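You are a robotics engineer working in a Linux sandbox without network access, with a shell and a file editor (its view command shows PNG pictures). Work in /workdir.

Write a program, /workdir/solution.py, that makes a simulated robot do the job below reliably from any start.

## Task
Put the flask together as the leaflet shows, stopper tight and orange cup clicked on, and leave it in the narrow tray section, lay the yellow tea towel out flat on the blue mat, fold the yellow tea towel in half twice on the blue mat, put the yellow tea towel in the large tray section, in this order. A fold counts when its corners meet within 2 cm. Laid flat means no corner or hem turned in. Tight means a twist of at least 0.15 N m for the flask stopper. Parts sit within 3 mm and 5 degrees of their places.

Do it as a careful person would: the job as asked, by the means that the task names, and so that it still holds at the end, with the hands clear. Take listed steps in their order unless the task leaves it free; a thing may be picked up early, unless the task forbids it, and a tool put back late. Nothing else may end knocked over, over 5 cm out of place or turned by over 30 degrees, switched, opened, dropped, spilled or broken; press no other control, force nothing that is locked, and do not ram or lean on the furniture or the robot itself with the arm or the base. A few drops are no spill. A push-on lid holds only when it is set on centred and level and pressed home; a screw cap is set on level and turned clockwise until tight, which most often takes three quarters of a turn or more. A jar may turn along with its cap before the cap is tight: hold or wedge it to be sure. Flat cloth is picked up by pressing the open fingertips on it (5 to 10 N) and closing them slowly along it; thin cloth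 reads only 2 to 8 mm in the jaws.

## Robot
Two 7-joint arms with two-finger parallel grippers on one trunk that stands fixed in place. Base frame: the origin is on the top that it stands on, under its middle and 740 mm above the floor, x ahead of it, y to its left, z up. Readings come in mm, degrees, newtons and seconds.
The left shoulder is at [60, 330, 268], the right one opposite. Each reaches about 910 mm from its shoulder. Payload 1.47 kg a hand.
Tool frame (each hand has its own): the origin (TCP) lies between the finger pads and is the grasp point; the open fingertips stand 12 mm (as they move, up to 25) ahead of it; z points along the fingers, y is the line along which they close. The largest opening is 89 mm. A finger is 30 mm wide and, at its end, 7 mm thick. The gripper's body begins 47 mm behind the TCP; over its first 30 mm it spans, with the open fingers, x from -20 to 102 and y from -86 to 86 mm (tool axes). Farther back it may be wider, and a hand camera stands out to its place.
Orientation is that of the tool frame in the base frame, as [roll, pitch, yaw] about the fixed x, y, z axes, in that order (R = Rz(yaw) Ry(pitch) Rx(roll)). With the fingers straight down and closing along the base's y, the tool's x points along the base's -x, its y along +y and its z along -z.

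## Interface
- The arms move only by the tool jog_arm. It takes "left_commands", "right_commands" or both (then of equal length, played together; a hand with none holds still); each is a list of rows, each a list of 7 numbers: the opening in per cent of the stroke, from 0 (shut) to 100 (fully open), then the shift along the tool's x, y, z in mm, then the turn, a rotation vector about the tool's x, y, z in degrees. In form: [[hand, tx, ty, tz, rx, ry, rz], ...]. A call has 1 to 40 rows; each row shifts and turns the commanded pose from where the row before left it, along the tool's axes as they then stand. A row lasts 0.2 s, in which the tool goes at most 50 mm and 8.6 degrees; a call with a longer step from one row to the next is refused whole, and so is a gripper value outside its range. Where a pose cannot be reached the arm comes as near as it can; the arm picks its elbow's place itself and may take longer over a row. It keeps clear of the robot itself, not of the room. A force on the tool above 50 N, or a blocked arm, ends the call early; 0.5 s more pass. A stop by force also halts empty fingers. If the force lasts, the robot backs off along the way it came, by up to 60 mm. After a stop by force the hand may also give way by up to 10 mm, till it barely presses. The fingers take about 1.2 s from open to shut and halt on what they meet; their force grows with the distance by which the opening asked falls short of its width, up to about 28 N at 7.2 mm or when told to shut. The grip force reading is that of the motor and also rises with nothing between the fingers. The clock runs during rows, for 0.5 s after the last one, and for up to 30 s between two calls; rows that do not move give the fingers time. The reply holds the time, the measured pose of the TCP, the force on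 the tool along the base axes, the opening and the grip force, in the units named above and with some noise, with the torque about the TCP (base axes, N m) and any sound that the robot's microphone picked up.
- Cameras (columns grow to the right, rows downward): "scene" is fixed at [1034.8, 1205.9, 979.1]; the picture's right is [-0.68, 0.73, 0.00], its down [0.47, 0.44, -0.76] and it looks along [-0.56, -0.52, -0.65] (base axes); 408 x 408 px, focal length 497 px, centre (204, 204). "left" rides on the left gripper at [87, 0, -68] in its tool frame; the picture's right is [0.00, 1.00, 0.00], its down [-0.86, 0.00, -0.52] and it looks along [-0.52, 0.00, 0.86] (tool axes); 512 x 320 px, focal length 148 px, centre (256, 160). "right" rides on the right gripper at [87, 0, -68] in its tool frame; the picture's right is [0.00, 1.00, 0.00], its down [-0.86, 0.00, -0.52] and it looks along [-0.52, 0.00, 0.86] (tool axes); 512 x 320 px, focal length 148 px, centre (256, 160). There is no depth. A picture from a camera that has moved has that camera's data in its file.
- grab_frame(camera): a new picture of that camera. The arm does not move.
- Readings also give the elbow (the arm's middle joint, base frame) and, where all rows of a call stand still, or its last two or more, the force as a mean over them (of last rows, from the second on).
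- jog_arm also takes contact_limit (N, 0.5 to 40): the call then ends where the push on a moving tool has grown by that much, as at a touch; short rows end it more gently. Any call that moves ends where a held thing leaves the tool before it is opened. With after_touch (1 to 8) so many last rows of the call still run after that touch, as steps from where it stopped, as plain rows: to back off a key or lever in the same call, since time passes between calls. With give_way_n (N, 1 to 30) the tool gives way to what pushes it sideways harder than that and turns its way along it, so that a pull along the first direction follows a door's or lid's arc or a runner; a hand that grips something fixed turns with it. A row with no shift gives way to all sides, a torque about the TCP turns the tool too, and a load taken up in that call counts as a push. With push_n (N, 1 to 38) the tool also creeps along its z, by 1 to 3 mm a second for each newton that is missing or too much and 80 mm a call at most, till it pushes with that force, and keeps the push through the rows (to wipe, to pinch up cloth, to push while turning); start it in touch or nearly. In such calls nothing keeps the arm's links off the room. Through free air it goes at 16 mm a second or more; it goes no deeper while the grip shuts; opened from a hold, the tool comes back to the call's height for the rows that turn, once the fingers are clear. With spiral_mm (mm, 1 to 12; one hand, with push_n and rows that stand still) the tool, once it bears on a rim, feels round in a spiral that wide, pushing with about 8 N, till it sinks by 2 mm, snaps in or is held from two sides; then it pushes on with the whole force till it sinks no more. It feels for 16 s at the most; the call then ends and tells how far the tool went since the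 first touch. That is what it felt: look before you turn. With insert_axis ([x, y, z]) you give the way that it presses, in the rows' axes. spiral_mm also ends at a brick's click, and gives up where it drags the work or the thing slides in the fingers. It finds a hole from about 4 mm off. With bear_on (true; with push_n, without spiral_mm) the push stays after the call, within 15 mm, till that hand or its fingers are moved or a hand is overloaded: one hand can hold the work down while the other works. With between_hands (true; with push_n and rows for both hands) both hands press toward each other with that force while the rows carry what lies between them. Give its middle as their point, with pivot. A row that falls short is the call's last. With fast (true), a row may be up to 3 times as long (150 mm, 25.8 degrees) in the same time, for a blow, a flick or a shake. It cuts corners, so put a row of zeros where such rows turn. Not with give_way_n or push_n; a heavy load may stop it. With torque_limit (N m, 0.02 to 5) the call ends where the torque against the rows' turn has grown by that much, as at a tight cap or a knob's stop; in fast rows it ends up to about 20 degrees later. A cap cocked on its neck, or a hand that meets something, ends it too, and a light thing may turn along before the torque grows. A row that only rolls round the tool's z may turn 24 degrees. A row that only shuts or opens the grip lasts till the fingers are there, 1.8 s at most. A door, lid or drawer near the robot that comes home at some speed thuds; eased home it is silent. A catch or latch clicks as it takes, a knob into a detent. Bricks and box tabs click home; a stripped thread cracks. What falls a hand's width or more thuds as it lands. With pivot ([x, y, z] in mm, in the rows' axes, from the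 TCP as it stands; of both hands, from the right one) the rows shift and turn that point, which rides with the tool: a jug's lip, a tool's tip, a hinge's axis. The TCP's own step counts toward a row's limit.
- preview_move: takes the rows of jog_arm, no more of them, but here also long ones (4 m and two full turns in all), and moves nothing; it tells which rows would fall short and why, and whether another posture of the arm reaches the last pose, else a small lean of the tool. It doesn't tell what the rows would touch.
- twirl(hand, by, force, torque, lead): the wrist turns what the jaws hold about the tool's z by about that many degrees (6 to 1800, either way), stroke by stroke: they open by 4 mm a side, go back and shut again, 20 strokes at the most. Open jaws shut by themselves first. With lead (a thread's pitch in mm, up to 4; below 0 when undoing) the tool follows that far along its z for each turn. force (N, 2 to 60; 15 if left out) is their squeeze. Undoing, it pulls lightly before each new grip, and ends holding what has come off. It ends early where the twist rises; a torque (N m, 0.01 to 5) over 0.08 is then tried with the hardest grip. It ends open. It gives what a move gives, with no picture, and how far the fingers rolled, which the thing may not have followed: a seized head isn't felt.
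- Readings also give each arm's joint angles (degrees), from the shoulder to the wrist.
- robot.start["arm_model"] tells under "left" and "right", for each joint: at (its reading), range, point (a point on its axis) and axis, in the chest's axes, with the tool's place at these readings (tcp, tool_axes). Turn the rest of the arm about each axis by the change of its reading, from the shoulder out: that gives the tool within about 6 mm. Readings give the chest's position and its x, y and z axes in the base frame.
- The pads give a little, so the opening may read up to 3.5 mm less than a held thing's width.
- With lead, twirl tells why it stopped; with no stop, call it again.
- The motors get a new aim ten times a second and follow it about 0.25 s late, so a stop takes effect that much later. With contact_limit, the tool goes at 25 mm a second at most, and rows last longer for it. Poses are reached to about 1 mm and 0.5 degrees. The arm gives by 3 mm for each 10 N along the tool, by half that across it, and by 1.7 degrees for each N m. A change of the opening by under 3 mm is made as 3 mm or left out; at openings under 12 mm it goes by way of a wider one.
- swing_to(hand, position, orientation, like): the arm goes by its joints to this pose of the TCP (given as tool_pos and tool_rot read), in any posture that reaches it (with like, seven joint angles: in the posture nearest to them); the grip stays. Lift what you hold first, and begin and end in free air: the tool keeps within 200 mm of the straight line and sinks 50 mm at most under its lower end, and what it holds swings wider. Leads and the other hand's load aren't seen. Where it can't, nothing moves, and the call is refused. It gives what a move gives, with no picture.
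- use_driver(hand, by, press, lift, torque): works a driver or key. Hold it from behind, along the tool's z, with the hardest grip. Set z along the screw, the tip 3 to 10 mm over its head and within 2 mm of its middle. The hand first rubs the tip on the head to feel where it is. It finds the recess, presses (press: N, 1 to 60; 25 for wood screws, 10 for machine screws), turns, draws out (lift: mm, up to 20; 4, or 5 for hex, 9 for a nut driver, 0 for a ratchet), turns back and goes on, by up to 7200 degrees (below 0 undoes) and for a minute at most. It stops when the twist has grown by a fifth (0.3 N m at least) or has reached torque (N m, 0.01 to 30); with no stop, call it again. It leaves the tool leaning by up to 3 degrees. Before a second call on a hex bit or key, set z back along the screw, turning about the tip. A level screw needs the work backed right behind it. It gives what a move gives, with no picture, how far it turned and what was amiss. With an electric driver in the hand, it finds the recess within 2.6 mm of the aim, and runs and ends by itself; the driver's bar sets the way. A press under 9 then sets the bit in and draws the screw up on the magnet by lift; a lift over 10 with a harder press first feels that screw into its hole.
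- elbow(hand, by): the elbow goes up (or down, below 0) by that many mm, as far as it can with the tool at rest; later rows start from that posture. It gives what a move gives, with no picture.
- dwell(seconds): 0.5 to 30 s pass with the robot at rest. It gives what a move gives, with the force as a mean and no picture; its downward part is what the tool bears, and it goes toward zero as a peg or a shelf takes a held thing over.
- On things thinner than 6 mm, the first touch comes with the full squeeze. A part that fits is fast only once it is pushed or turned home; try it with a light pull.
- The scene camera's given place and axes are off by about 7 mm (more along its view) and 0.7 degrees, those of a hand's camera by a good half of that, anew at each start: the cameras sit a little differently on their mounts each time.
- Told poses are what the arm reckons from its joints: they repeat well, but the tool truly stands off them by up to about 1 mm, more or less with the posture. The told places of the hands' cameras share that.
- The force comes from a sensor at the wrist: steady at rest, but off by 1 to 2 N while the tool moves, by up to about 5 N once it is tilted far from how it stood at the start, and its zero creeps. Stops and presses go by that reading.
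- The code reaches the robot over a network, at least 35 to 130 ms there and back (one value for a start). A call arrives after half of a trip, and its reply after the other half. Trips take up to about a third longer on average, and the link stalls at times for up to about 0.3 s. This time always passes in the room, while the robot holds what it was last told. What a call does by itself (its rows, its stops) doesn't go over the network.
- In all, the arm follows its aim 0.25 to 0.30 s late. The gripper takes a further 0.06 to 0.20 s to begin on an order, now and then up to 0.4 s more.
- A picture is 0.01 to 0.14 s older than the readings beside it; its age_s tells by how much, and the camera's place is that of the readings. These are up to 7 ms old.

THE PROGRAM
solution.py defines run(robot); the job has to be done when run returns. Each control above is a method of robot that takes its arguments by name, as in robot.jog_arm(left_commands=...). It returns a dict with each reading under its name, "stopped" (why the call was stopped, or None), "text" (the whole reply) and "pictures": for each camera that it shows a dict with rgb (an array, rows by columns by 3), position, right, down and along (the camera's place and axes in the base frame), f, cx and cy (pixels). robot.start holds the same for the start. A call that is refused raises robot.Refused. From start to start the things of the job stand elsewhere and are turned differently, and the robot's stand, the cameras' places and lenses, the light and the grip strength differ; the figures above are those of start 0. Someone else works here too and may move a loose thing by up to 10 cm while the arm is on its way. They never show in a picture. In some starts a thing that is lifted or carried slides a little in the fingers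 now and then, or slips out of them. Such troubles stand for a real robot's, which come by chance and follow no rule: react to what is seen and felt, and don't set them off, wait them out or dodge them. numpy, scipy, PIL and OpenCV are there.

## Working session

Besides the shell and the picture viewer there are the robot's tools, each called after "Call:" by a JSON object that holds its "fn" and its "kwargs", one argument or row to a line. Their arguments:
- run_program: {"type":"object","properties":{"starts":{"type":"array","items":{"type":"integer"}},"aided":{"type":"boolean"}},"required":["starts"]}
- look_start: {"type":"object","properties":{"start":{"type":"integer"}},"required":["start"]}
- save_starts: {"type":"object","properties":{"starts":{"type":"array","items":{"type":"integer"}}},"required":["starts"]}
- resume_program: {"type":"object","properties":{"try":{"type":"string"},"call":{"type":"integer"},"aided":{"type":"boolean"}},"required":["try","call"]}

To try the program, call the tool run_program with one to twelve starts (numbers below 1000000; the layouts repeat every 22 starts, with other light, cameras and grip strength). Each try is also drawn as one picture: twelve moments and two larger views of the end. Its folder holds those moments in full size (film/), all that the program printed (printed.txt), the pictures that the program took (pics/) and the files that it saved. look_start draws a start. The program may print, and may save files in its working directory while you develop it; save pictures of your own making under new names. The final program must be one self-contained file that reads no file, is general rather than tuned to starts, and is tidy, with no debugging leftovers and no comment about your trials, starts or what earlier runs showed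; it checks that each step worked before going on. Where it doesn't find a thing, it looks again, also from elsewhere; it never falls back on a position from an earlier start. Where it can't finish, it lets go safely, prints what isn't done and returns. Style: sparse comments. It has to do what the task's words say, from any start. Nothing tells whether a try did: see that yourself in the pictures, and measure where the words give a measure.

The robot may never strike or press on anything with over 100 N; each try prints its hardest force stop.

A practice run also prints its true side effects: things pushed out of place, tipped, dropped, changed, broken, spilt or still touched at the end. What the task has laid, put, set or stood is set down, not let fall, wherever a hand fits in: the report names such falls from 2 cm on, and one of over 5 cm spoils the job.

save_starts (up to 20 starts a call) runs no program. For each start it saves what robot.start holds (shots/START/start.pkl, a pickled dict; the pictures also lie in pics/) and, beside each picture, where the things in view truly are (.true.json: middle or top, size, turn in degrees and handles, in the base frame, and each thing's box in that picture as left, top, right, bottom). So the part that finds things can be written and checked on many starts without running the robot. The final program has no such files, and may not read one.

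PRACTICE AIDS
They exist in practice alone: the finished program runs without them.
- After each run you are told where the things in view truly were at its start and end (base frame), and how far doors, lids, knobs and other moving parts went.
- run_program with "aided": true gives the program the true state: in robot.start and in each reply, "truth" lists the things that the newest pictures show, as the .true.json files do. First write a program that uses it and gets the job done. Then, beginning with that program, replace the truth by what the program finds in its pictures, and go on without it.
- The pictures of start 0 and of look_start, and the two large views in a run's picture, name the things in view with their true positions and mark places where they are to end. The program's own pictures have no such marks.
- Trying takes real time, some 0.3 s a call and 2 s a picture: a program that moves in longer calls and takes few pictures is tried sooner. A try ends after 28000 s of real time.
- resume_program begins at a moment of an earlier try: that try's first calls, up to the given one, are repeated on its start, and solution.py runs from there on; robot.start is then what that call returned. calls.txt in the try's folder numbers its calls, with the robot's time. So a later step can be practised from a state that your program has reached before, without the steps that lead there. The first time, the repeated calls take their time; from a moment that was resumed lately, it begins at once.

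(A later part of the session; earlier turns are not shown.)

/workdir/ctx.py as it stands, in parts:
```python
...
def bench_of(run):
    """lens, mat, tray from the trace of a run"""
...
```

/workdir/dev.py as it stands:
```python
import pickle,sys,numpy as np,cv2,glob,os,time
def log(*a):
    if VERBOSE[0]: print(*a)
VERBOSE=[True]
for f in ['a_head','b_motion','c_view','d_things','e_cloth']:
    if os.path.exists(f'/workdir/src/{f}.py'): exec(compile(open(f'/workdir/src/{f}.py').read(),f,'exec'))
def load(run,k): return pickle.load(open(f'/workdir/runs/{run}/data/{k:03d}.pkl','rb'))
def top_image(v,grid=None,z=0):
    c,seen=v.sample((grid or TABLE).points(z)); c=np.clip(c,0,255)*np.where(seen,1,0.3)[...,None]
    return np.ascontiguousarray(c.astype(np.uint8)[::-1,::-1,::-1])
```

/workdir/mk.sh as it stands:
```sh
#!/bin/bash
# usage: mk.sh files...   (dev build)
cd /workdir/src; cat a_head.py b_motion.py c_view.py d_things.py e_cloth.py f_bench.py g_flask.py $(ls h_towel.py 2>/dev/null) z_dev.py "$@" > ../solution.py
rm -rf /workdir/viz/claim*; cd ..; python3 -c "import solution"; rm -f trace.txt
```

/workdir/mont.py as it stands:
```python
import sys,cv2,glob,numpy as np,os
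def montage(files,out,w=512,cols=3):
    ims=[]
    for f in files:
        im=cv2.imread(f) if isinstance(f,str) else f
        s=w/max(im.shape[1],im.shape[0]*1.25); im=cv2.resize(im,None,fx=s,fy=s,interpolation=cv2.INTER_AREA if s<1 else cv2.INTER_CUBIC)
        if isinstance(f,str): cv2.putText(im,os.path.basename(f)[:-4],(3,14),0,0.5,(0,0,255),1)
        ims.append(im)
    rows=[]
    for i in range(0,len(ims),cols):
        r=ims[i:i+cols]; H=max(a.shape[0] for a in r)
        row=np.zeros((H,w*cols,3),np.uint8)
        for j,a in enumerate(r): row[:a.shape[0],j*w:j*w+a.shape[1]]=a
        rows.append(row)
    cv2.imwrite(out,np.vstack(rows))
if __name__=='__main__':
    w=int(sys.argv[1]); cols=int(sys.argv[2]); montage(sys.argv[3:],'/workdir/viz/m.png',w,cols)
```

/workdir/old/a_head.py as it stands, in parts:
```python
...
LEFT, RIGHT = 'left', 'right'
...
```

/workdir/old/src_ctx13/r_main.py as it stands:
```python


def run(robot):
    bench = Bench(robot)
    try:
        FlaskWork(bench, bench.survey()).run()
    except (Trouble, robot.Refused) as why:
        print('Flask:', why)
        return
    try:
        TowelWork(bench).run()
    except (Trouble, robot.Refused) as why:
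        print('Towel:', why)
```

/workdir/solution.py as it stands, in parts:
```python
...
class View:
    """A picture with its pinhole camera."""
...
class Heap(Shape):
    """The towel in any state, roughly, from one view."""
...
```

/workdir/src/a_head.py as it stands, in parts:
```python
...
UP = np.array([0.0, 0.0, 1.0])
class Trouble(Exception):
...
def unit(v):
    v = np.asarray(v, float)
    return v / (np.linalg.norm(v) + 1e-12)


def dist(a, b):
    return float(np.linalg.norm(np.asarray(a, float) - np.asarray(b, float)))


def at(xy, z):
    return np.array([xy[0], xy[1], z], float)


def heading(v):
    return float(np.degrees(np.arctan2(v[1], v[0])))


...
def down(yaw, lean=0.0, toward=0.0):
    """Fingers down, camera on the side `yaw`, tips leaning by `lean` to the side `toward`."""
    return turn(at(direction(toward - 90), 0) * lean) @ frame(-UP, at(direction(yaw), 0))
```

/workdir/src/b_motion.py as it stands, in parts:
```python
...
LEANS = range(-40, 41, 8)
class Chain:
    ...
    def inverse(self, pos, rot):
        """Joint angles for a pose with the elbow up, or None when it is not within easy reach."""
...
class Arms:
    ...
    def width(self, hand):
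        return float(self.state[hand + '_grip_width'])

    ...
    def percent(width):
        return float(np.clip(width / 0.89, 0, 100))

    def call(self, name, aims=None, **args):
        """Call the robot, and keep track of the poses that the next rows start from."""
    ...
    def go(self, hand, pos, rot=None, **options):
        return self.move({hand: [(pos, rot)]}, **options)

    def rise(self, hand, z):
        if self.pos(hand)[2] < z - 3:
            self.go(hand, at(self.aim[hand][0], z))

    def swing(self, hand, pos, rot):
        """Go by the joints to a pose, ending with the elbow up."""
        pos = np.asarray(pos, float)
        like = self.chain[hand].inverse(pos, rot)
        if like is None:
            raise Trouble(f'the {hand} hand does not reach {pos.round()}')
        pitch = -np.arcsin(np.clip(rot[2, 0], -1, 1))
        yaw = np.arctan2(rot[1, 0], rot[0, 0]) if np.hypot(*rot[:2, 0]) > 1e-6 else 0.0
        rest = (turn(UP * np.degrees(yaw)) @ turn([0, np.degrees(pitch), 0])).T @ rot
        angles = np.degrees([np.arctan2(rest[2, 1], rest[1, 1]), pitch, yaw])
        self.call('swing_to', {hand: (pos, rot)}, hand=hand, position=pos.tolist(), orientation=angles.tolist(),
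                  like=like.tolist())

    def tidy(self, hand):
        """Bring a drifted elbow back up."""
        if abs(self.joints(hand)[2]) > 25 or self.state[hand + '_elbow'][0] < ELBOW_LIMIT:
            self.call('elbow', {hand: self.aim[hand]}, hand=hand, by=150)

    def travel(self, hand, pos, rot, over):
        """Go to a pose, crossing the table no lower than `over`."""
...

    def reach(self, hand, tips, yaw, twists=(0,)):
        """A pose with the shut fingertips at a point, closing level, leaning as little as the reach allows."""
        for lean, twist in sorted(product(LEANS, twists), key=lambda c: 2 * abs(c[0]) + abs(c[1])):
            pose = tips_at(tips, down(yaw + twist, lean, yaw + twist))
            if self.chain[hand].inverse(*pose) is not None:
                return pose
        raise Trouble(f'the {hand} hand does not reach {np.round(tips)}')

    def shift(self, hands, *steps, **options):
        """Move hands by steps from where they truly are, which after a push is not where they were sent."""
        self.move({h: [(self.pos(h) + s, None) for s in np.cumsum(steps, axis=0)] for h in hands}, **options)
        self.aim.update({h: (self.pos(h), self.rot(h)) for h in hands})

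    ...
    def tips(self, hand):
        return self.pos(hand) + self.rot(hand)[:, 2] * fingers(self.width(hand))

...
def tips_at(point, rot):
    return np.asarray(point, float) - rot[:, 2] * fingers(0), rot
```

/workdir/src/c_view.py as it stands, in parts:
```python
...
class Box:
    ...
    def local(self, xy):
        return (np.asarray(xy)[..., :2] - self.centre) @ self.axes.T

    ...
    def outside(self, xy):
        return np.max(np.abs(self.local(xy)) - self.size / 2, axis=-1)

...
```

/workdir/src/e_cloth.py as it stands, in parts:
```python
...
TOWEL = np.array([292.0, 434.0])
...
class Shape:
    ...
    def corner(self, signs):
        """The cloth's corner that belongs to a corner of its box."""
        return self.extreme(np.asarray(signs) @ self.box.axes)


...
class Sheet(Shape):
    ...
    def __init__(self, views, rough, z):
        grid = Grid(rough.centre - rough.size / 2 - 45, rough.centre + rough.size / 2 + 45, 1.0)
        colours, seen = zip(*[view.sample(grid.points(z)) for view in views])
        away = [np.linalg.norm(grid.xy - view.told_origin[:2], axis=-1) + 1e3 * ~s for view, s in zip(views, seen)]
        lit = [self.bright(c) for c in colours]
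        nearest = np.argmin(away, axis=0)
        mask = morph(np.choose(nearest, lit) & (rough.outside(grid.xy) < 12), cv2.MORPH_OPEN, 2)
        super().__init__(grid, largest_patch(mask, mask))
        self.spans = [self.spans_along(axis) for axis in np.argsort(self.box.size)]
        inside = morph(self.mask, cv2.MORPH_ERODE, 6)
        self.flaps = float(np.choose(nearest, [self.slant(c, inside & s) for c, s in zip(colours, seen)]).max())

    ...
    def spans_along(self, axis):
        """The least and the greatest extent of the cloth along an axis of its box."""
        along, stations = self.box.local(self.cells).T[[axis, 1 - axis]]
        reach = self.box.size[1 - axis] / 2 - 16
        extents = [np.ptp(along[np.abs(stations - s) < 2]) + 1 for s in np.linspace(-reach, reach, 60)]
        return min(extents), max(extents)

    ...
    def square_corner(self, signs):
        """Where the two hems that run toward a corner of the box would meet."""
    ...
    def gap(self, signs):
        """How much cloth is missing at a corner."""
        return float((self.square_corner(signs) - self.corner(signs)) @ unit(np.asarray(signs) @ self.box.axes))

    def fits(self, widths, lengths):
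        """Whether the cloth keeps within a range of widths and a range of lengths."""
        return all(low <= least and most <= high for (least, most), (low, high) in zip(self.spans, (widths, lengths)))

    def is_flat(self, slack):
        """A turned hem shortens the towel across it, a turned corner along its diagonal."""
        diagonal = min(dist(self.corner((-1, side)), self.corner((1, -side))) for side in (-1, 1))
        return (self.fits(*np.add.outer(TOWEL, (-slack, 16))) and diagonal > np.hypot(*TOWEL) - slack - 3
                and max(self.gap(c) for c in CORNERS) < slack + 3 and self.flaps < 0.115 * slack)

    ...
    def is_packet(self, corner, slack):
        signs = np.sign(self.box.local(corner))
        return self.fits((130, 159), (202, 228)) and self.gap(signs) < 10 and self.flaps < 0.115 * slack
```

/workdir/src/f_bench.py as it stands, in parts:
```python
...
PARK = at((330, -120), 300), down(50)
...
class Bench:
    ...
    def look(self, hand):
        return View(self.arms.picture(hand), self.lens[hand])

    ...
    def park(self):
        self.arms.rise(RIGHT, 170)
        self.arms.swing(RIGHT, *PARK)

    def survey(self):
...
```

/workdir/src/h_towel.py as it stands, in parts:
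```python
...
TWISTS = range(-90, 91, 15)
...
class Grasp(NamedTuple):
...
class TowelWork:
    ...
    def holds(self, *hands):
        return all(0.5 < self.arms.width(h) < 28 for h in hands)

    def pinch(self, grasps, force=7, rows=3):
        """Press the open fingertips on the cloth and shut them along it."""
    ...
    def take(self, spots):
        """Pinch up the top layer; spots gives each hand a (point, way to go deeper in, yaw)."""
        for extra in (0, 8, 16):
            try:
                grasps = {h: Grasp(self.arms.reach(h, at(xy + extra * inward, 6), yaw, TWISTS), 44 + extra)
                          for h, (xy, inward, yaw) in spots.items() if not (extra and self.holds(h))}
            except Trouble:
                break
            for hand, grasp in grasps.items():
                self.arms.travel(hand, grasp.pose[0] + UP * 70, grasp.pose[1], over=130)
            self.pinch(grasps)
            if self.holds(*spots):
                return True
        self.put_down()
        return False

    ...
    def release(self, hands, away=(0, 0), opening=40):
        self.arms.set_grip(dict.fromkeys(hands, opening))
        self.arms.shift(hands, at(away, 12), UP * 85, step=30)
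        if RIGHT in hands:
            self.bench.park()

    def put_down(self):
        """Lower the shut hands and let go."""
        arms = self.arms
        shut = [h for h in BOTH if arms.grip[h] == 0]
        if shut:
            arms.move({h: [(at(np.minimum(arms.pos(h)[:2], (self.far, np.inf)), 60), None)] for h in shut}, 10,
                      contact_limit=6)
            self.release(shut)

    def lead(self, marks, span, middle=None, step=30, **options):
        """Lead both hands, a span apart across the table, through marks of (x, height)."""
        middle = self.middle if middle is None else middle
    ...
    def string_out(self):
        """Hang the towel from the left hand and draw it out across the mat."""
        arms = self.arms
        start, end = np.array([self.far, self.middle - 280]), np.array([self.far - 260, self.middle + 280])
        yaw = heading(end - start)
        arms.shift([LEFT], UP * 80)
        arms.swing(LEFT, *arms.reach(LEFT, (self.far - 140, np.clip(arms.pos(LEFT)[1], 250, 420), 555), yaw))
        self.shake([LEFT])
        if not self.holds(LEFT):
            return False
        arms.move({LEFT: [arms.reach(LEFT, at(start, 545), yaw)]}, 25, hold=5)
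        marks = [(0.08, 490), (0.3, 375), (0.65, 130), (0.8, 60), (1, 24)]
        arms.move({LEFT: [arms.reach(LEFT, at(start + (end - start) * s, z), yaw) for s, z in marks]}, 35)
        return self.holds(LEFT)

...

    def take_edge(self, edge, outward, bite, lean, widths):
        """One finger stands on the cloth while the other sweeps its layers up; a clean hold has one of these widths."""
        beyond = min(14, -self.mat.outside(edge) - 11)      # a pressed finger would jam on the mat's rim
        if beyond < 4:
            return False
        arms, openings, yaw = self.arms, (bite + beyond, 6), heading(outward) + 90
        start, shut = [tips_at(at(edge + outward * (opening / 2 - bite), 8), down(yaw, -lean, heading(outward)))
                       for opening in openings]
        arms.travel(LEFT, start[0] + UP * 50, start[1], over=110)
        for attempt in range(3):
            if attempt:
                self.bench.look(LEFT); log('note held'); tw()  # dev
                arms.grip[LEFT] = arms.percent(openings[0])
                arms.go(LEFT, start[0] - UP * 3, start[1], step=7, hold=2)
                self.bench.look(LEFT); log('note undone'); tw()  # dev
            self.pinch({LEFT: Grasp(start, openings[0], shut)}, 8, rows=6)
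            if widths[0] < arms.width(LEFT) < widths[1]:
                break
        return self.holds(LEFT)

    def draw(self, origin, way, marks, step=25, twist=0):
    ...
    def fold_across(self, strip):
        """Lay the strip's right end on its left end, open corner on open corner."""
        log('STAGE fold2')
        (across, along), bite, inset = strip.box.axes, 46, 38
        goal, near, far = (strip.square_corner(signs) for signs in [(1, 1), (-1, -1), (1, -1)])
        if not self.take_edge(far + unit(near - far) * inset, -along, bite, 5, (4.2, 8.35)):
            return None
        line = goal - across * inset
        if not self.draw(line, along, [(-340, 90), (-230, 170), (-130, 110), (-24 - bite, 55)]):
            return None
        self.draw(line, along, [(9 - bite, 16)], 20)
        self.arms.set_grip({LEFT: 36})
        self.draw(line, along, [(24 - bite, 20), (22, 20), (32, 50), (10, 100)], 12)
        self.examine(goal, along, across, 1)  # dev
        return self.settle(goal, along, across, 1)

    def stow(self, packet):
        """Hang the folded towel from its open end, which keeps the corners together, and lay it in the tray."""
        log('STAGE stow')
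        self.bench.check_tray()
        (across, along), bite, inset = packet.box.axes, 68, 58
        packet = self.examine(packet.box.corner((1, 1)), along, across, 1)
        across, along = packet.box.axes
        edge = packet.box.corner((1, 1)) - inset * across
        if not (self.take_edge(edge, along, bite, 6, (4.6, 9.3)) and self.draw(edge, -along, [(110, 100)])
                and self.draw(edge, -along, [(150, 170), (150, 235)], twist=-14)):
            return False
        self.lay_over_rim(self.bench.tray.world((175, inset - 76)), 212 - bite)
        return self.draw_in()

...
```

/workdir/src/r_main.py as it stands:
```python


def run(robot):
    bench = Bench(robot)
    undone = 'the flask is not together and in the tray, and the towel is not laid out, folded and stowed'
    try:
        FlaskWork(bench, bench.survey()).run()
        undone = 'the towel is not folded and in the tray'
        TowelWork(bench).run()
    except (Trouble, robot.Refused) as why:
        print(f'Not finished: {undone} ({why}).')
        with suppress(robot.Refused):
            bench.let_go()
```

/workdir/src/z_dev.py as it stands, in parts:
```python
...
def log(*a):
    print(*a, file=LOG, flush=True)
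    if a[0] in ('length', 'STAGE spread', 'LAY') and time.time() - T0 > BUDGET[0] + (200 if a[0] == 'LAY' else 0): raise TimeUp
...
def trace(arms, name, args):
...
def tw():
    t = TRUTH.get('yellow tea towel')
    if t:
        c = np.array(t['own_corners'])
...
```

```bash
cd /workdir; cp -r src old/src_ctx14a; python3 - <<'E'
import re
def sub(f, a, b):
    s=open('src/'+f).read(); assert s.count(a)==1, (f, a, s.count(a)); open('src/'+f,'w').write(s.replace(a,b))

# reach at travel height, swing fallback
sub('b_motion.py', '''    def reach(self, hand, tips, yaw, twists=(0,)):
        """A pose with the shut fingertips at a point, closing level, leaning as little as the reach allows."""
        for lean, twist in sorted(product(LEANS, twists), key=lambda c: 2 * abs(c[0]) + abs(c[1])):
            pose = tips_at(tips, down(yaw + twist, lean, yaw + twist))
            if self.chain[hand].inverse(*pose) is not None:
                return pose
''','''    def reach(self, hand, tips, yaw, twists=(0,), over=0):
        """A pose with the shut fingertips at a point, closing level, leaning as little as the reach allows."""
        for lean, twist in sorted(product(LEANS, twists), key=lambda c: 2 * abs(c[0]) + abs(c[1])):
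            pos, rot = tips_at(tips, down(yaw + twist, lean, yaw + twist))
            if all(self.chain[hand].inverse(at(pos, z), rot) is not None for z in {pos[2], max(pos[2], over)}):
                return pos, rot
''')
sub('b_motion.py', '''        self.call('swing_to', {hand: (pos, rot)}, hand=hand, position=pos.tolist(), orientation=angles.tolist(),
                  like=like.tolist())
''','''        try:
            self.call('swing_to', {hand: (pos, rot)}, hand=hand, position=pos.tolist(), orientation=angles.tolist(),
                      like=like.tolist())
        except self.robot.Refused:
            if not self.go(hand, pos, rot, around=True):
                raise Trouble(f'the {hand} hand finds no way to {pos.round()}') from None
''')
sub('f_bench.py', '''        self.arms.rise(RIGHT, 170)
        self.arms.swing(RIGHT, *PARK)
''','''        if dist(self.arms.pos(RIGHT), PARK[0]) > 20:
            self.arms.rise(RIGHT, 170)
            self.arms.swing(RIGHT, *PARK)
''')
sub('h_towel.py', '''                grasps = {h: Grasp(self.arms.reach(h, at(xy + extra * inward, 6), yaw, TWISTS), 44 + extra)
                          for h, (xy, inward, yaw) in spots.items() if not (extra and self.holds(h))}
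            except Trouble:
                break
            for hand, grasp in grasps.items():
                self.arms.travel(hand, grasp.pose[0] + UP * 70, grasp.pose[1], over=130)
''','''                grasps = {h: Grasp(self.arms.reach(h, at(xy + extra * inward, 6), yaw, TWISTS, over=130), 44 + extra)
                          for h, (xy, inward, yaw) in spots.items() if not (extra and self.holds(h))}
                for hand, grasp in grasps.items():
                    self.arms.travel(hand, grasp.pose[0] + UP * 70, grasp.pose[1], over=130)
            except Trouble:
                break
''')
sub('h_towel.py', '''        """Lower the shut hands and let go."""''','''        """Lower the shut hands, let go and take the right hand out of the way."""''')
sub('h_towel.py', '''            self.release(shut)

''','''            self.release(shut)
        self.bench.park()

''')
sub('h_towel.py', '''        arms.shift([LEFT], UP * 80)
        arms.swing(LEFT, *arms.reach(LEFT, (self.far - 140, np.clip(arms.pos(LEFT)[1], 250, 420), 555), yaw))
''','''        arms.shift([LEFT], UP * 80)
        x, y, z = arms.tips(LEFT)
        if x > self.far - 40 and z < 150:       # lifted here, it could slip off the table
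            arms.swing(LEFT, *arms.reach(LEFT, (self.far - 160, np.clip(y, 250, 420), z), yaw))
        arms.swing(LEFT, *arms.reach(LEFT, (self.far - 140, np.clip(y, 250, 420), 555), yaw))
''')
sub('h_towel.py', '''    def take_edge(self, edge, outward, bite, lean, widths):
        """One finger stands on the cloth while the other sweeps its layers up; a clean hold has one of these widths."""
        beyond = min(14, -self.mat.outside(edge) - 11)      # a pressed finger would jam on the mat's rim
        if beyond < 4:
            return False
        arms, openings, yaw = self.arms, (bite + beyond, 6), heading(outward) + 90
        start, shut = [tips_at(at(edge + outward * (opening / 2 - bite), 8), down(yaw, -lean, heading(outward)))
                       for opening in openings]
        arms.travel(LEFT, start[0] + UP * 50, start[1], over=110)
        for attempt in range(3):
            if attempt:
                self.bench.look(LEFT); log('note held'); tw()  # dev
                arms.grip[LEFT] = arms.percent(openings[0])
                arms.go(LEFT, start[0] - UP * 3, start[1], step=7, hold=2)
                self.bench.look(LEFT); log('note undone'); tw()  # dev
            self.pinch({LEFT: Grasp(start, openings[0], shut)}, 8, rows=6)
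            if widths[0] < arms.width(LEFT) < widths[1]:
                break
        return self.holds(LEFT)
''','''    def take_edge(self, edge, outward, bites, lean, widths):
        """One finger stands a bite in from the edge while the other sweeps all layers up to it.

        The hold is undone and taken anew until it has a clean hold's width; gives the bite, or None.
        """
        beyond = min(14, -self.mat.outside(edge) - 11)      # a pressed finger would jam on the mat's rim
        if beyond < 4:
            return None
        arms, rot, grasp = self.arms, down(heading(outward) + 90, -lean, heading(outward)), None
        for bite in bites:
            start, shut = [tips_at(at(edge + outward * (opening / 2 - bite), 8), rot) for opening in (bite + beyond, 6)]
            if grasp:
                arms.grip[LEFT] = arms.percent(grasp.opening)
                arms.go(LEFT, grasp.pose[0] - UP * 3, rot, step=7, hold=2)
                arms.shift([LEFT], UP * 25)
            else:
                arms.travel(LEFT, start[0] + UP * 50, rot, over=110)
            grasp = Grasp(start, bite + beyond, shut)
            self.pinch({LEFT: grasp}, 8, rows=6)
            if widths[0] < arms.width(LEFT) < widths[1]:
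                break
        return bite if self.holds(LEFT) else None
''')
sub('h_towel.py', '''        (across, along), bite, inset = strip.box.axes, 46, 38
        goal, near, far = (strip.square_corner(signs) for signs in [(1, 1), (-1, -1), (1, -1)])
        if not self.take_edge(far + unit(near - far) * inset, -along, bite, 5, (4.2, 8.35)):
            return None
''','''        (across, along), inset = strip.box.axes, 38
        goal, near, far = (strip.square_corner(signs) for signs in [(1, 1), (-1, -1), (1, -1)])
        bite = self.take_edge(far + unit(near - far) * inset, -along, (46, 56, 38, 50), 5, (2.6, 8.35))
        if not bite:
            return None
''')
sub('h_towel.py', "self.take_edge(edge, along, bite, 6, (4.6, 9.3))", "self.take_edge(edge, along, [bite] * 3, 6, (4.6, 9.3))")
sub('e_cloth.py', '''        self.spans = [self.spans_along(axis) for axis in np.argsort(self.box.size)]
''','''        self.spans = [self.spans_along(axis) for axis in np.argsort(self.box.size)]
        self.diagonals = [dist(self.corner((-1, side)), self.corner((1, -side))) for side in (-1, 1)]
''')
sub('e_cloth.py', '''        diagonal = min(dist(self.corner((-1, side)), self.corner((1, -side))) for side in (-1, 1))
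        return (self.fits(*np.add.outer(TOWEL, (-slack, 16))) and diagonal > np.hypot(*TOWEL) - slack - 3
''','''        return (self.fits(*np.add.outer(TOWEL, (-slack, 16))) and min(self.diagonals) > np.hypot(*TOWEL) - slack - 3
''')
sub('e_cloth.py', '''        signs = np.sign(self.box.local(corner))
        return self.fits((130, 159), (202, 228)) and self.gap(signs) < 10 and self.flaps < 0.115 * slack
''','''        """Layers that have shifted or are tucked under change the packet's size or put it out of square."""
        square = min(self.diagonals) > 247 and np.ptp(self.diagonals) < 10.5
        return (self.fits((130, 159), (202, 228)) and self.spans[1][1] > 212 and square
                and self.gap(np.sign(self.box.local(corner))) < 10 and self.flaps < 0.115 * slack)
''')
E
sed -n 80,120p mock.py; grep -n "# dev" src/*.py
```

```text
        work.lay(1, True)
        for way, p in ((-1, rect(220, 515, 115, 552)), (-1, rect(220, 515, 115, 552)), (-1, rect(220, 515, 115, 552)), (1, rect(155, 452, 115, 552))):
            poly(p); shape = work.overview()
            work.take_corners(shape, {h: shape.corner((way, side)) for h, side in SIDE.items()}); work.lay(way)
        poly(rect(140, 434, 115, 552)); flat = work.smooth(work.overview().box); print(flat)
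        poly(rect(168, 462, 115, 552)); flat = work.smooth(work.overview().box)
        [work.iron(flat.square_corner(c) - 48 * np.array(c), flat.square_corner(c) + 13 * np.array(c), 7.5) for c in CORNERS]
        [work.press_out(flat.square_corner(c), unit(c), (wrap(heading(c), 180) + 90) - 180 * ((wrap(heading(c), 180) + 90) > 90 + work.arms.outward(LEFT, flat.square_corner(c))), 1) for c in CORNERS]
        poly(rect(296, 444, 116, 552)); strip = work.fold_lengthwise(flat)
        poly(rect(296, 444, 335, 552)); packet = work.fold_across(strip); print(packet)
        S.Sheet.is_packet = lambda *a: False; lor = work.lay_over_rim; work.lay_over_rim = lambda *a: (lor(*a), poly(rect(294, 505, 745, 890)))
        print(work.stow(packet)); work.settle(np.array([444., 552 + d]), np.array([0, 1.]), np.array([1., 0]), 1); print('calls', robot.n)
        S.Sheet.is_packet = lambda *a: True
        work.unfold(work.overview())
        poly(rect(230, 400, 740, 900)); work.unfold(work.overview())
        work.take({LEFT: (np.array([300., 400]), np.zeros(2), 0)}); work.put_down()
if __name__ == '__main__': main()
src/h_towel.py:442:        self.examine(goal, along, across, 1)  # dev
src/h_towel.py:471:        self.bench.look(LEFT); log('note before', arms.width(LEFT)); tw()  # dev
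src/h_towel.py:489:            self.examine(corner, along, across, TRAY_FLOOR)  # dev
src/h_towel.py:490:            self.arms.travel(LEFT, at(corner - 170 * along - 107 * across, 170), down(heading(across)), over=170); self.bench.look(LEFT)  # dev
```

```bash
cd /workdir; python3 - <<'E'
import glob,re
for run in ('063','061','059'):
  for d in sorted(glob.glob(f'runs/{run}_start*'), key=lambda s:int(s.split('start')[-1])):
    L=open(d+'/trace.txt').read().split('\n')
    idx=[i for i,l in enumerate(L) if l.startswith('STAGE fold2')]
    for i in idx:
        j=next((k for k in range(i+1,len(L)) if L[k].startswith('sheet')),None)
        if j is None: continue
        ps=[k for k in range(i,j) if L[k].startswith('pinch')]
        if not ps: continue
        p=ps[-1]
        ws=[re.search(r' w([\d.]+) g',l).group(1)+('!' if 'left the' in l or 'slip' in l else '') for l in L[p-2:j] if l.startswith('  [')][:5]
        tw=[l for l in L[p:j] if 'TOWEL' in l]
        mm=max(map(int,re.search(r"d \[(.*)\]",tw[-1]).group(1).split(','))) if tw else None
        print(d[5:],len(ps),ws,mm)
E
```

```text
063_start93 3 ['5.6', '4.0', '4.0', '4.4', '36.4'] 36
063_start93 1 ['6.8', '4.8', '4.8', '4.8', '35.6'] 14
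063_start94 1 ['6.5', '5.5', '5.5', '6.0', '36.0'] 8
063_start94 3 ['2.9', '2.9', '2.9', '3.1', '36.0'] 27
063_start94 3 ['5.5', '1.7', '1.7', '1.7', '35.5'] 230
063_start95 1 ['8.0', '7.7', '7.7', '7.7', '35.5'] 11
063_start95 2 ['4.5', '4.5', '4.5', '4.5', '35.5'] 37
063_start96 2 ['8.3', '8.3', '8.3', '8.3', '35.5'] 235
063_start96 3 ['11.2', '11.2', '11.2', '10.9', '35.5'] 157
063_start97 1 ['6.1', '5.1', '5.1', '5.1', '35.7'] 21
063_start97 2 ['7.5', '7.5', '7.5', '7.5', '35.7'] 243
063_start98 1 ['8.0', '6.4', '6.4', '6.4', '35.5'] 14
063_start99 3 ['10.1', '9.1', '9.1', '9.1', '36.0'] 28
063_start99 3 ['3.5', '3.5', '3.5', '3.5', '35.7'] 27
063_start100 1 ['7.8', '6.5', '6.5', '6.5', '36.3'] 16
063_start100 1 ['8.4', '7.8', '7.8', '7.8', '35.6'] 12
063_start102 3 ['12.2', '12.2', '12.2', '12.2', '35.8'] 205
063_start102 3 ['10.2', '9.9', '9.9', '9.9', '35.8'] 34
063_start103 3 ['3.6', '3.2', '3.2', '3.2', '36.4'] 7
063_start103 3 ['9.9', '9.7', '9.7', '9.7', '35.6'] 40
063_start104 1 ['7.1', '6.0', '6.0', '6.0', '36.1'] 6
063_start104 3 ['3.9', '3.9', '3.9', '3.9', '36.1'] 23
061_start81 1 ['8.7', '8.7', '8.7', '8.7', '36.1'] 24
061_start82 1 ['7.2', '6.5', '6.5', '6.5', '36.4'] 8
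061_start82 1 ['3.6', '3.1', '3.1', '3.1', '36.4'] 53
061_start82 1 ['6.8', '6.5', '6.5', '6.5', '36.4'] 12
061_start83 1 ['7.6', '7.6', '7.6', '7.6', '35.6'] 34
061_start83 1 ['9.6', '9.2', '9.2', '9.2', '36.0'] 252
061_start83 1 ['7.2', '6.4', '6.0', '6.4', '36.4'] 13
061_start84 1 ['8.4', '8.4', '8.9', '8.9', '35.6'] 245
061_start85 1 ['5.9', '5.6', '5.6', '5.6', '35.6'] 14
061_start85 1 ['4.3', '4.0', '4.0', '4.0', '36.0'] 19
061_start86 1 ['7.1', '6.5', '6.5', '6.5', '35.6'] 10
061_start86 1 ['3.1', '2.8', '2.8', '2.8', '36.0'] 244
061_start86 1 ['7.1', '6.5', '5.9', '5.9', '36.0'] 9
061_start87 1 ['4.8', '4.8', '4.8', '4.8', '36.0'] 9
061_start87 1 ['2.4', '2.4', '2.4', '2.4', '35.6'] 36
061_start88 1 ['7.4', '5.9', '5.9', '5.9', '35.9'] 8
061_start88 1 ['8.6', '8.6', '8.6', '8.6', '35.5'] 255
061_start88 1 ['10.9', '10.9', '10.9', '10.9', '35.9'] 216
061_start89 1 ['6.8', '5.1', '5.1', '5.1', '36.4'] 9
061_start90 1 ['7.2', '6.0', '6.0', '6.0', '36.0'] 12
061_start90 1 ['4.0', '4.0', '4.0', '4.0', '36.0'] 29
061_start90 1 ['9.6', '8.8', '8.8', '8.8', '36.0'] 21
061_start91 1 ['6.5', '6.1', '6.1', '6.1', '36.0'] 9
061_start91 1 ['2.9', '2.9', '2.9', '2.9', '35.6'] 24
061_start92 1 ['3.9', '2.9', '2.9', '2.9', '35.9'] 28
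061_start92 1 ['8.3', '8.1', '8.1', '8.1', '35.9'] 13
059_start69 1 ['4.8', '4.4', '4.4', '4.4', '35.6'] 20
059_start71 1 ['8.3', '8.3', '8.3', '8.3', '36.4'] 22
059_start71 1 ['4.3', '2.9', '2.9', '2.9', '36.0'] 26
059_start72 1 ['7.6', '7.6', '7.6', '7.6', '35.6'] 9
059_start73 1 ['29.2', '2.3', '2.3', '2.3', '35.6'] 215
059_start73 1 ['23.1', '10.4', '10.4', '10.4', '36.4'] 171
059_start74 1 ['4.3', '2.8', '2.8', '2.8', '35.6'] 47
059_start74 1 ['6.8', '6.5', '6.5', '6.5', '35.6'] 14
059_start75 1 ['8.1', '7.5', '7.5', '7.5', '35.6'] 8
059_start75 1 ['9.6', '9.6', '9.6', '9.6', '35.6'] 252
059_start75 1 ['3.9', '3.1', '3.1', '3.1', '36.4'] 27
059_start76 1 ['9.2', '8.8', '8.8', '8.8', '36.0'] 11
059_start78 1 ['6.5', '5.2', '5.2', '5.2', '36.4'] 9
059_start79 1 ['6.8', '6.5', '6.5', '6.5', '36.4'] 12
059_start79 1 ['7.1', '6.5', '6.5', '6.5', '35.7'] 13
```

```bash
cd /workdir; python3 - <<'E'
import glob,re
for run,starts in (('063',(94,96,97,102,99,103,93)),):
  for s in starts:
    L=open(f'runs/{run}_start{s}/trace.txt').read().split('\n')
    idx=[i for i,l in enumerate(L) if l.startswith('STAGE fold2')]
    for i in idx:
        j=next((k for k in range(i+1,len(L)) if L[k].startswith('sheet')),None)
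        if j is None: continue
        t0=[l for l in L[:i] if 'TOWEL' in l][-1]
        print(s, 'before', t0[9:t0.index(']]')+2])
        for l in L[i:j]:
            if l.startswith('pinch'): print('   ',l[:60])
            if l.startswith('  PIC'): pic=l.split()[1]
            if 'TOWEL' in l: print('      ',pic,l[9:l.index(']]')+2])
E
```

```text
94 before [[440, 117, 4], [441, 117, 2], [441, 556, 2], [443, 555, 3]]
    pinch [('left', array([403., 162.,  23.]), 5.5, 'c0@58')]
       41 [[440, 556, 14], [438, 550, 14], [441, 556, 2], [444, 555, 3]]
94 before [[437, 552, 11], [439, 548, 14], [442, 117, 5], [441, 119, 4]]
    pinch [('left', array([403., 162.,  23.]), 1.9, 'c3@57')]
       66 [[437, 552, 11], [439, 548, 14], [424, 159, 52], [437, 159, 24]]
       67 [[437, 552, 11], [439, 548, 14], [436, 127, 16], [438, 130, 6]]
    pinch [('left', array([402., 161.,  23.]), 2.9, 'c3@47')]
       68 [[437, 552, 10], [439, 548, 14], [426, 158, 53], [433, 158, 31]]
       69 [[437, 552, 10], [439, 548, 14], [437, 124, 7], [439, 128, 4]]
    pinch [('left', array([404., 162.,  24.]), 2.9, 'c3@49')]
       70 [[439, 552, 6], [440, 550, 9], [438, 560, 7], [433, 533, 19]]
94 before [[440, 119, 4], [441, 118, 2], [440, 552, 2], [442, 553, 4]]
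    pinch [('left', array([402., 162.,  24.]), 2.9, 'c0@57')]
       95 [[422, 158, 53], [428, 154, 33], [440, 552, 2], [442, 553, 4]]
       96 [[433, 126, 4], [433, 128, 2], [440, 552, 2], [442, 553, 4]]
    pinch [('left', array([402., 161.,  24.]), 1.9, 'c1@45')]
       97 [[432, 156, 46], [426, 149, 26], [440, 552, 2], [442, 553, 4]]
       98 [[435, 129, 10], [430, 136, 2], [440, 552, 2], [442, 553, 4]]
    pinch [('left', array([402., 162.,  23.]), 1.7, 'c1@37')]
       99 [[433, 531, 24], [493, 329, 2], [440, 552, 2], [442, 553, 4]]
96 before [[440, 557, 2], [436, 548, 17], [442, 116, 6], [440, 120, 2]]
    pinch [('left', array([406., 163.,  23.]), 9.9, 'c3@54')]
       54 [[440, 557, 2], [436, 548, 17], [429, 160, 56], [439, 142, 2]]
       55 [[440, 557, 2], [436, 548, 17], [440, 128, 13], [440, 141, 2]]
    pinch [('left', array([407., 163.,  24.]), 8.3, 'c3@39')]
       56 [[440, 557, 2], [437, 549, 17], [431, 552, 14], [495, 329, 10]]
96 before [[439, 553, 14], [426, 545, 15], [431, 114, 2], [438, 124, 9]]
    pinch [('left', array([400., 160.,  23.]), 10.2, 'c3@52')]
       90 [[439, 553, 14], [426, 545, 15], [432, 154, 23], [436, 155, 31]]
       91 [[439, 553, 14], [426, 545, 15], [430, 128, 2], [436, 126, 17]]
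    pinch [('left', array([400., 159.,  24.]), 10.9, 'c2@42')]
       92 [[439, 553, 14], [426, 545, 15], [431, 127, 2], [433, 152, 33]]
       93 [[439, 553, 14], [426, 545, 15], [431, 127, 2], [439, 131, 5]]
    pinch [('left', array([400., 159.,  24.]), 11.2, 'c2@44')]
       94 [[440, 553, 13], [428, 544, 14], [463, 398, 6], [442, 530, 32]]
97 before [[442, 117, 4], [443, 116, 2], [439, 551, 9], [443, 553, 11]]
    pinch [('left', array([406., 159.,  23.]), 5.1, 'c0@55')]
       48 [[438, 549, 17], [440, 532, 29], [441, 551, 2], [444, 553, 4]]
97 before [[442, 116, 7], [441, 117, 5], [441, 556, 3], [441, 540, 4]]
    pinch [('left', array([406., 161.,  23.]), 8.5, 'c1@55')]
       77 [[425, 165, 56], [416, 159, 38], [441, 556, 3], [441, 540, 4]]
       78 [[442, 132, 18], [433, 127, 14], [441, 556, 3], [441, 540, 4]]
    pinch [('left', array([406., 160.,  24.]), 7.5, 'c1@42')]
       79 [[436, 536, 29], [476, 316, 3], [441, 556, 3], [441, 541, 3]]
102 before [[442, 551, 12], [439, 554, 10], [439, 117, 10], [438, 120, 16]]
    pinch [('left', array([404., 162.,  24.]), 3.8, 'c3@54')]
       45 [[442, 551, 12], [439, 554, 10], [433, 160, 29], [432, 150, 36]]
       46 [[442, 551, 12], [439, 554, 10], [436, 126, 5], [439, 123, 12]]
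    pinch [('left', array([404., 162.,  24.]), 11.2, 'c2@48')]
       47 [[442, 551, 12], [439, 553, 10], [430, 160, 28], [434, 152, 44]]
       48 [[442, 551, 12], [439, 553, 10], [434, 130, 4], [441, 125, 12]]
    pinch [('left', array([404., 162.,  24.]), 12.2, 'c2@43')]
       49 [[443, 552, 8], [441, 554, 8], [508, 360, 7], [432, 548, 10]]
102 before [[442, 555, 8], [439, 549, 6], [437, 115, 2], [434, 121, 20]]
    pinch [('left', array([402., 161.,  23.]), 11.2, 'c3@51')]
       68 [[442, 554, 8], [439, 549, 6], [433, 150, 31], [436, 154, 45]]
       69 [[442, 554, 8], [439, 549, 6], [425, 119, 4], [437, 125, 19]]
    pinch [('left', array([402., 160.,  24.]), 9.9, 'c2@47')]
       70 [[442, 554, 8], [439, 549, 6], [425, 152, 36], [430, 150, 39]]
       71 [[442, 554, 8], [439, 549, 6], [427, 123, 7], [439, 125, 11]]
    pinch [('left', array([402., 161.,  24.]), 9.9, 'c2@44')]
       72 [[442, 554, 7], [439, 549, 5], [425, 524, 20], [436, 544, 26]]
99 before [[440, 121, 10], [438, 119, 9], [438, 557, 4], [443, 556, 7]]
    pinch [('left', array([403., 162.,  24.]), 3.1, 'c0@54')]
       49 [[425, 158, 50], [430, 153, 32], [438, 557, 4], [443, 556, 7]]
       50 [[430, 131, 28], [433, 125, 12], [438, 557, 4], [443, 556, 7]]
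    pinch [('left', array([404., 162.,  23.]), 8.8, 'c0@40')]
       51 [[440, 162, 47], [438, 161, 38], [438, 557, 4], [443, 556, 7]]
       52 [[436, 128, 19], [436, 130, 12], [438, 557, 4], [443, 556, 7]]
    pinch [('left', array([403., 162.,  23.]), 9.1, 'c1@45')]
       53 [[440, 553, 12], [447, 530, 5], [438, 557, 3], [443, 556, 7]]
99 before [[442, 555, 2], [438, 550, 4], [441, 122, 16], [442, 117, 2]]
    pinch [('left', array([406., 161.,  24.]), 3.1, 'c2@52')]
       80 [[442, 555, 2], [438, 550, 4], [436, 160, 54], [435, 159, 35]]
       81 [[442, 555, 2], [438, 550, 4], [442, 123, 13], [438, 122, 2]]
    pinch [('left', array([406., 161.,  24.]), 3.1, 'c3@50')]
       82 [[442, 555, 2], [438, 550, 4], [435, 165, 55], [433, 158, 37]]
       83 [[442, 555, 2], [438, 550, 4], [444, 130, 20], [442, 126, 4]]
    pinch [('left', array([406., 161.,  24.]), 3.5, 'c2@48')]
       84 [[442, 555, 2], [439, 551, 3], [443, 552, 14], [440, 528, 30]]
103 before [[440, 115, 2], [443, 121, 8], [437, 553, 11], [438, 549, 11]]
    pinch [('left', array([405., 161.,  22.]), 2.8, 'c1@55')]
       54 [[437, 127, 4], [438, 154, 31], [438, 553, 11], [439, 549, 10]]
       55 [[438, 127, 4], [441, 139, 12], [437, 553, 11], [438, 549, 11]]
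    pinch [('left', array([405., 160.,  22.]), 3.2, 'c1@41')]
       56 [[427, 156, 41], [437, 159, 38], [438, 550, 11], [439, 549, 9]]
       57 [[441, 119, 7], [443, 133, 9], [438, 550, 11], [439, 549, 9]]
    pinch [('left', array([406., 161.,  22.]), 3.2, 'c1@46')]
       58 [[439, 546, 28], [437, 553, 25], [440, 550, 7], [441, 549, 6]]
103 before [[441, 554, 15], [430, 543, 10], [438, 115, 2], [441, 119, 2]]
    pinch [('left', array([404., 163.,  22.]), 3.6, 'c3@57')]
       83 [[441, 554, 15], [430, 543, 10], [429, 161, 27], [437, 157, 34]]
       84 [[441, 554, 15], [430, 543, 10], [433, 130, 2], [440, 124, 7]]
    pinch [('left', array([404., 161.,  23.]), 9.2, 'c2@42')]
       85 [[441, 554, 15], [430, 543, 10], [431, 158, 27], [435, 152, 29]]
       86 [[441, 554, 15], [430, 543, 10], [431, 128, 2], [438, 126, 11]]
    pinch [('left', array([404., 162.,  23.]), 9.7, 'c2@43')]
       87 [[440, 554, 15], [430, 544, 10], [426, 517, 22], [436, 543, 29]]
93 before [[440, 121, 9], [442, 116, 7], [441, 555, 2], [442, 556, 3]]
    pinch [('left', array([406., 162.,  23.]), 10.4, 'c0@52')]
       40 [[436, 149, 39], [436, 149, 24], [441, 555, 2], [442, 556, 3]]
       41 [[436, 125, 14], [439, 127, 4], [441, 555, 2], [442, 556, 3]]
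    pinch [('left', array([406., 161.,  24.]), 4.0, 'c0@46')]
       42 [[419, 158, 56], [433, 149, 23], [441, 555, 2], [442, 556, 3]]
       43 [[436, 129, 20], [435, 128, 2], [441, 555, 2], [442, 556, 3]]
    pinch [('left', array([406., 161.,  23.]), 4.0, 'c0@43')]
       44 [[438, 554, 11], [437, 520, 22], [441, 555, 2], [443, 556, 3]]
93 before [[444, 115, 9], [440, 120, 7], [438, 556, 2], [442, 547, 2]]
    pinch [('left', array([408., 161.,  24.]), 4.8, 'c1@51')]
       91 [[441, 559, 11], [436, 546, 21], [439, 556, 2], [443, 549, 2]]
```

```bash
cd /workdir; cat show.py | head -30; python3 show.py 512 3 063_start96:54,92,90 063_start103:54,56,83 063_start94:66,97,95
```

```text
import sys
from dev import *
from mont import montage
# usage: show.py W COLS run:k[:x0,y0,x1,y1] ...
ims=[]
for a in sys.argv[3:]:
    p=a.split(':'); 
    for k in p[1].split(','):
        d=load(p[0],int(k)); im=d['picture']['rgb'][...,::-1]
        if len(p)>2: x0,y0,x1,y1=map(int,p[2].split(',')); im=im[y0:y1,x0:x1]
        elif d['camera']=='scene': im=im[110:300,20:300]
        else: im=im[:200,110:410]
        ims.append(np.ascontiguousarray(im))
montage(ims,'viz/m.png',int(sys.argv[1]),int(sys.argv[2]))
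```

View /workdir/viz/m.png

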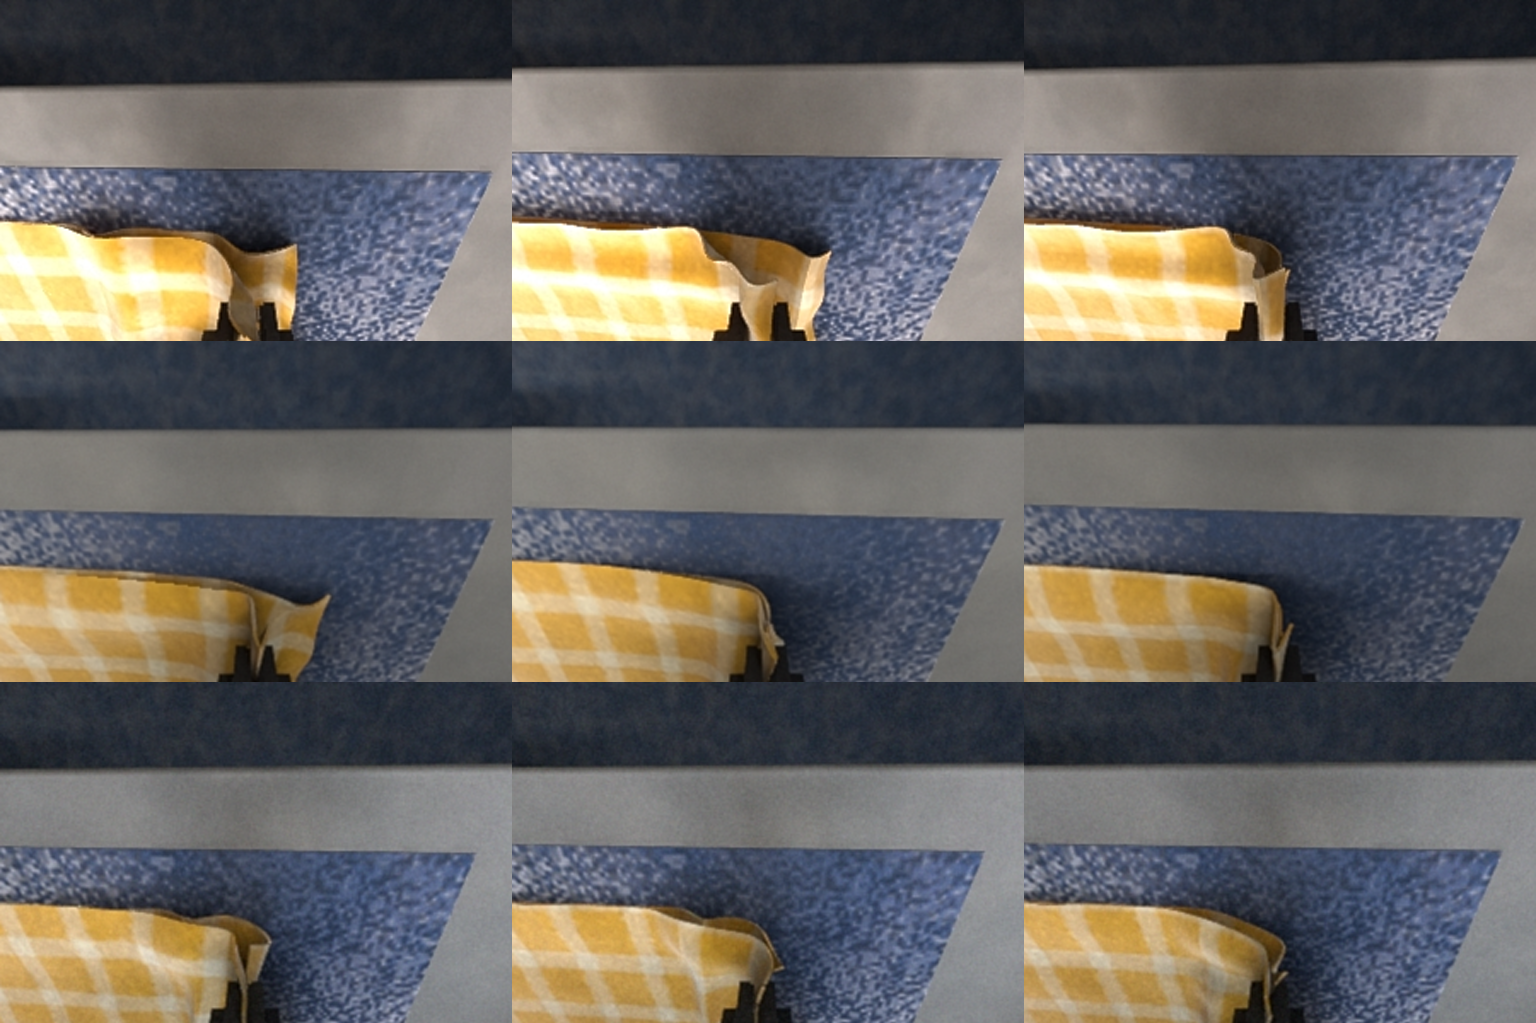

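```bash
cd /workdir; cat ctx.py | head -40; ./mk.sh r_main.py; cat > t_held.py <<'E'
import glob,re,sys
from ctx import *
import solution as S
from solution import *
S.log=lambda *a:None
for d in sorted(glob.glob('runs/063_start*'), key=lambda s:int(s.split('start')[-1])):
    run=d[5:]
    L=open(d+'/trace.txt').read().split('\n')
    stage=None;b=None
    for i,l in enumerate(L):
        if l.startswith('STAGE'): stage=l.split()[1]
        if l.startswith('pinch'): w=re.findall(r'\), ([\d.]+)',l)[0]
        if l.startswith('note held'):
            k=int(L[i-1].split()[1]); b=b or bench_of(run); dd=load(run,k); v=View(dd['picture'],b.lens[LEFT])
            p=np.array(dd['state']['left_tool_pos']); out=np.array([0,-1.]) if stage=='fold2' else np.array([0,1.])
            h=Heap(v,b.mat)
            c=np.array(dd['truth']['yellow tea towel']['own_corners']); c=c[np.linalg.norm(c[:,:2]-p[:2],axis=1)<150]
            e=(h.cells-p[:2])@out
            print(run,stage,k,'w',w,'ext %.0f'%e.max(),'area>12 %d'%(4*(e>12).sum()),'area>16 %d'%(4*(e>16).sum()),[(int((q[:2]-p[:2])@out),int(q[2])) for q in c])
E
python3 t_held.py; rm -f trace.txt
```

```text
from dev import *
import re,ast
def bench_of(run):
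    """lens, mat, tray from the trace of a run"""
    L=[l for l in open(f'runs/{run}/trace.txt') if l.startswith('calib 10')]
    f=lambda l:[np.array([float(v) for v in m.split()]) for m in re.findall(r'\[([-\d. e+]+)\]',l)][-2:]
    lens={LEFT:Lens(),RIGHT:Lens()}
    lens[LEFT].mount,m=f(L[0]); lens[RIGHT].mount,_=f(L[1])
    vs=[View(d['picture'],lens[d['camera']]) for d in (load(run,k) for k in range(1,8))]
    balance(vs[:2]+vs[5:7]); balance(vs[2:5])
    return lens,Box(m[:2],m[2:4],m[4])
def view_of(run,k,lens):
    d=load(run,k); return View(d['picture'],lens[d['camera']]),dTraceback (most recent call last):
  File "/workdir/t_held.py", line 14, in <module>
    k=int(L[i-1].split()[1]); b=b or bench_of(run); dd=load(run,k); v=View(dd['picture'],b.lens[LEFT])
                                                                                         ^^^^^^
AttributeError: 'tuple' object has no attribute 'lens'
```

```bash
cd /workdir; sed -i 's/b.lens\[LEFT\]/b[0][LEFT]/; s/b\.mat/b[1]/' t_held.py; python3 t_held.py; rm -f trace.txt
```

```text
Traceback (most recent call last):
  File "/workdir/t_held.py", line 15, in <module>
    p=np.array(dd['state']['left_tool_pos']); out=np.array([0,-1.]) if stage=='fold2' else np.array([0,1.])
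               ~~~~~~~~~~~^^^^^^^^^^^^^^^^^
KeyError: 'left_tool_pos'
```

```bash
cd /workdir; python3 - <<'E'
s=open('t_held.py').read()
s=s.replace("p=np.array(dd['state']['left_tool_pos']);","p=np.array(eval(re.search(r'L p(\\[.*?\\])',L[i-2]).group(1)));")
open('t_held.py','w').write(s)
E
python3 t_held.py; rm -f trace.txt
```

```text
Traceback (most recent call last):
  File "/workdir/t_held.py", line 15, in <module>
    p=np.array(eval(re.search(r'L p(\[.*?\])',L[i-2]).group(1))); out=np.array([0,-1.]) if stage=='fold2' else np.array([0,1.])
                    ^^^^^^^^^^^^^^^^^^^^^^^^^^^^^^^^^^^^^^^
AttributeError: 'NoneType' object has no attribute 'group'
```

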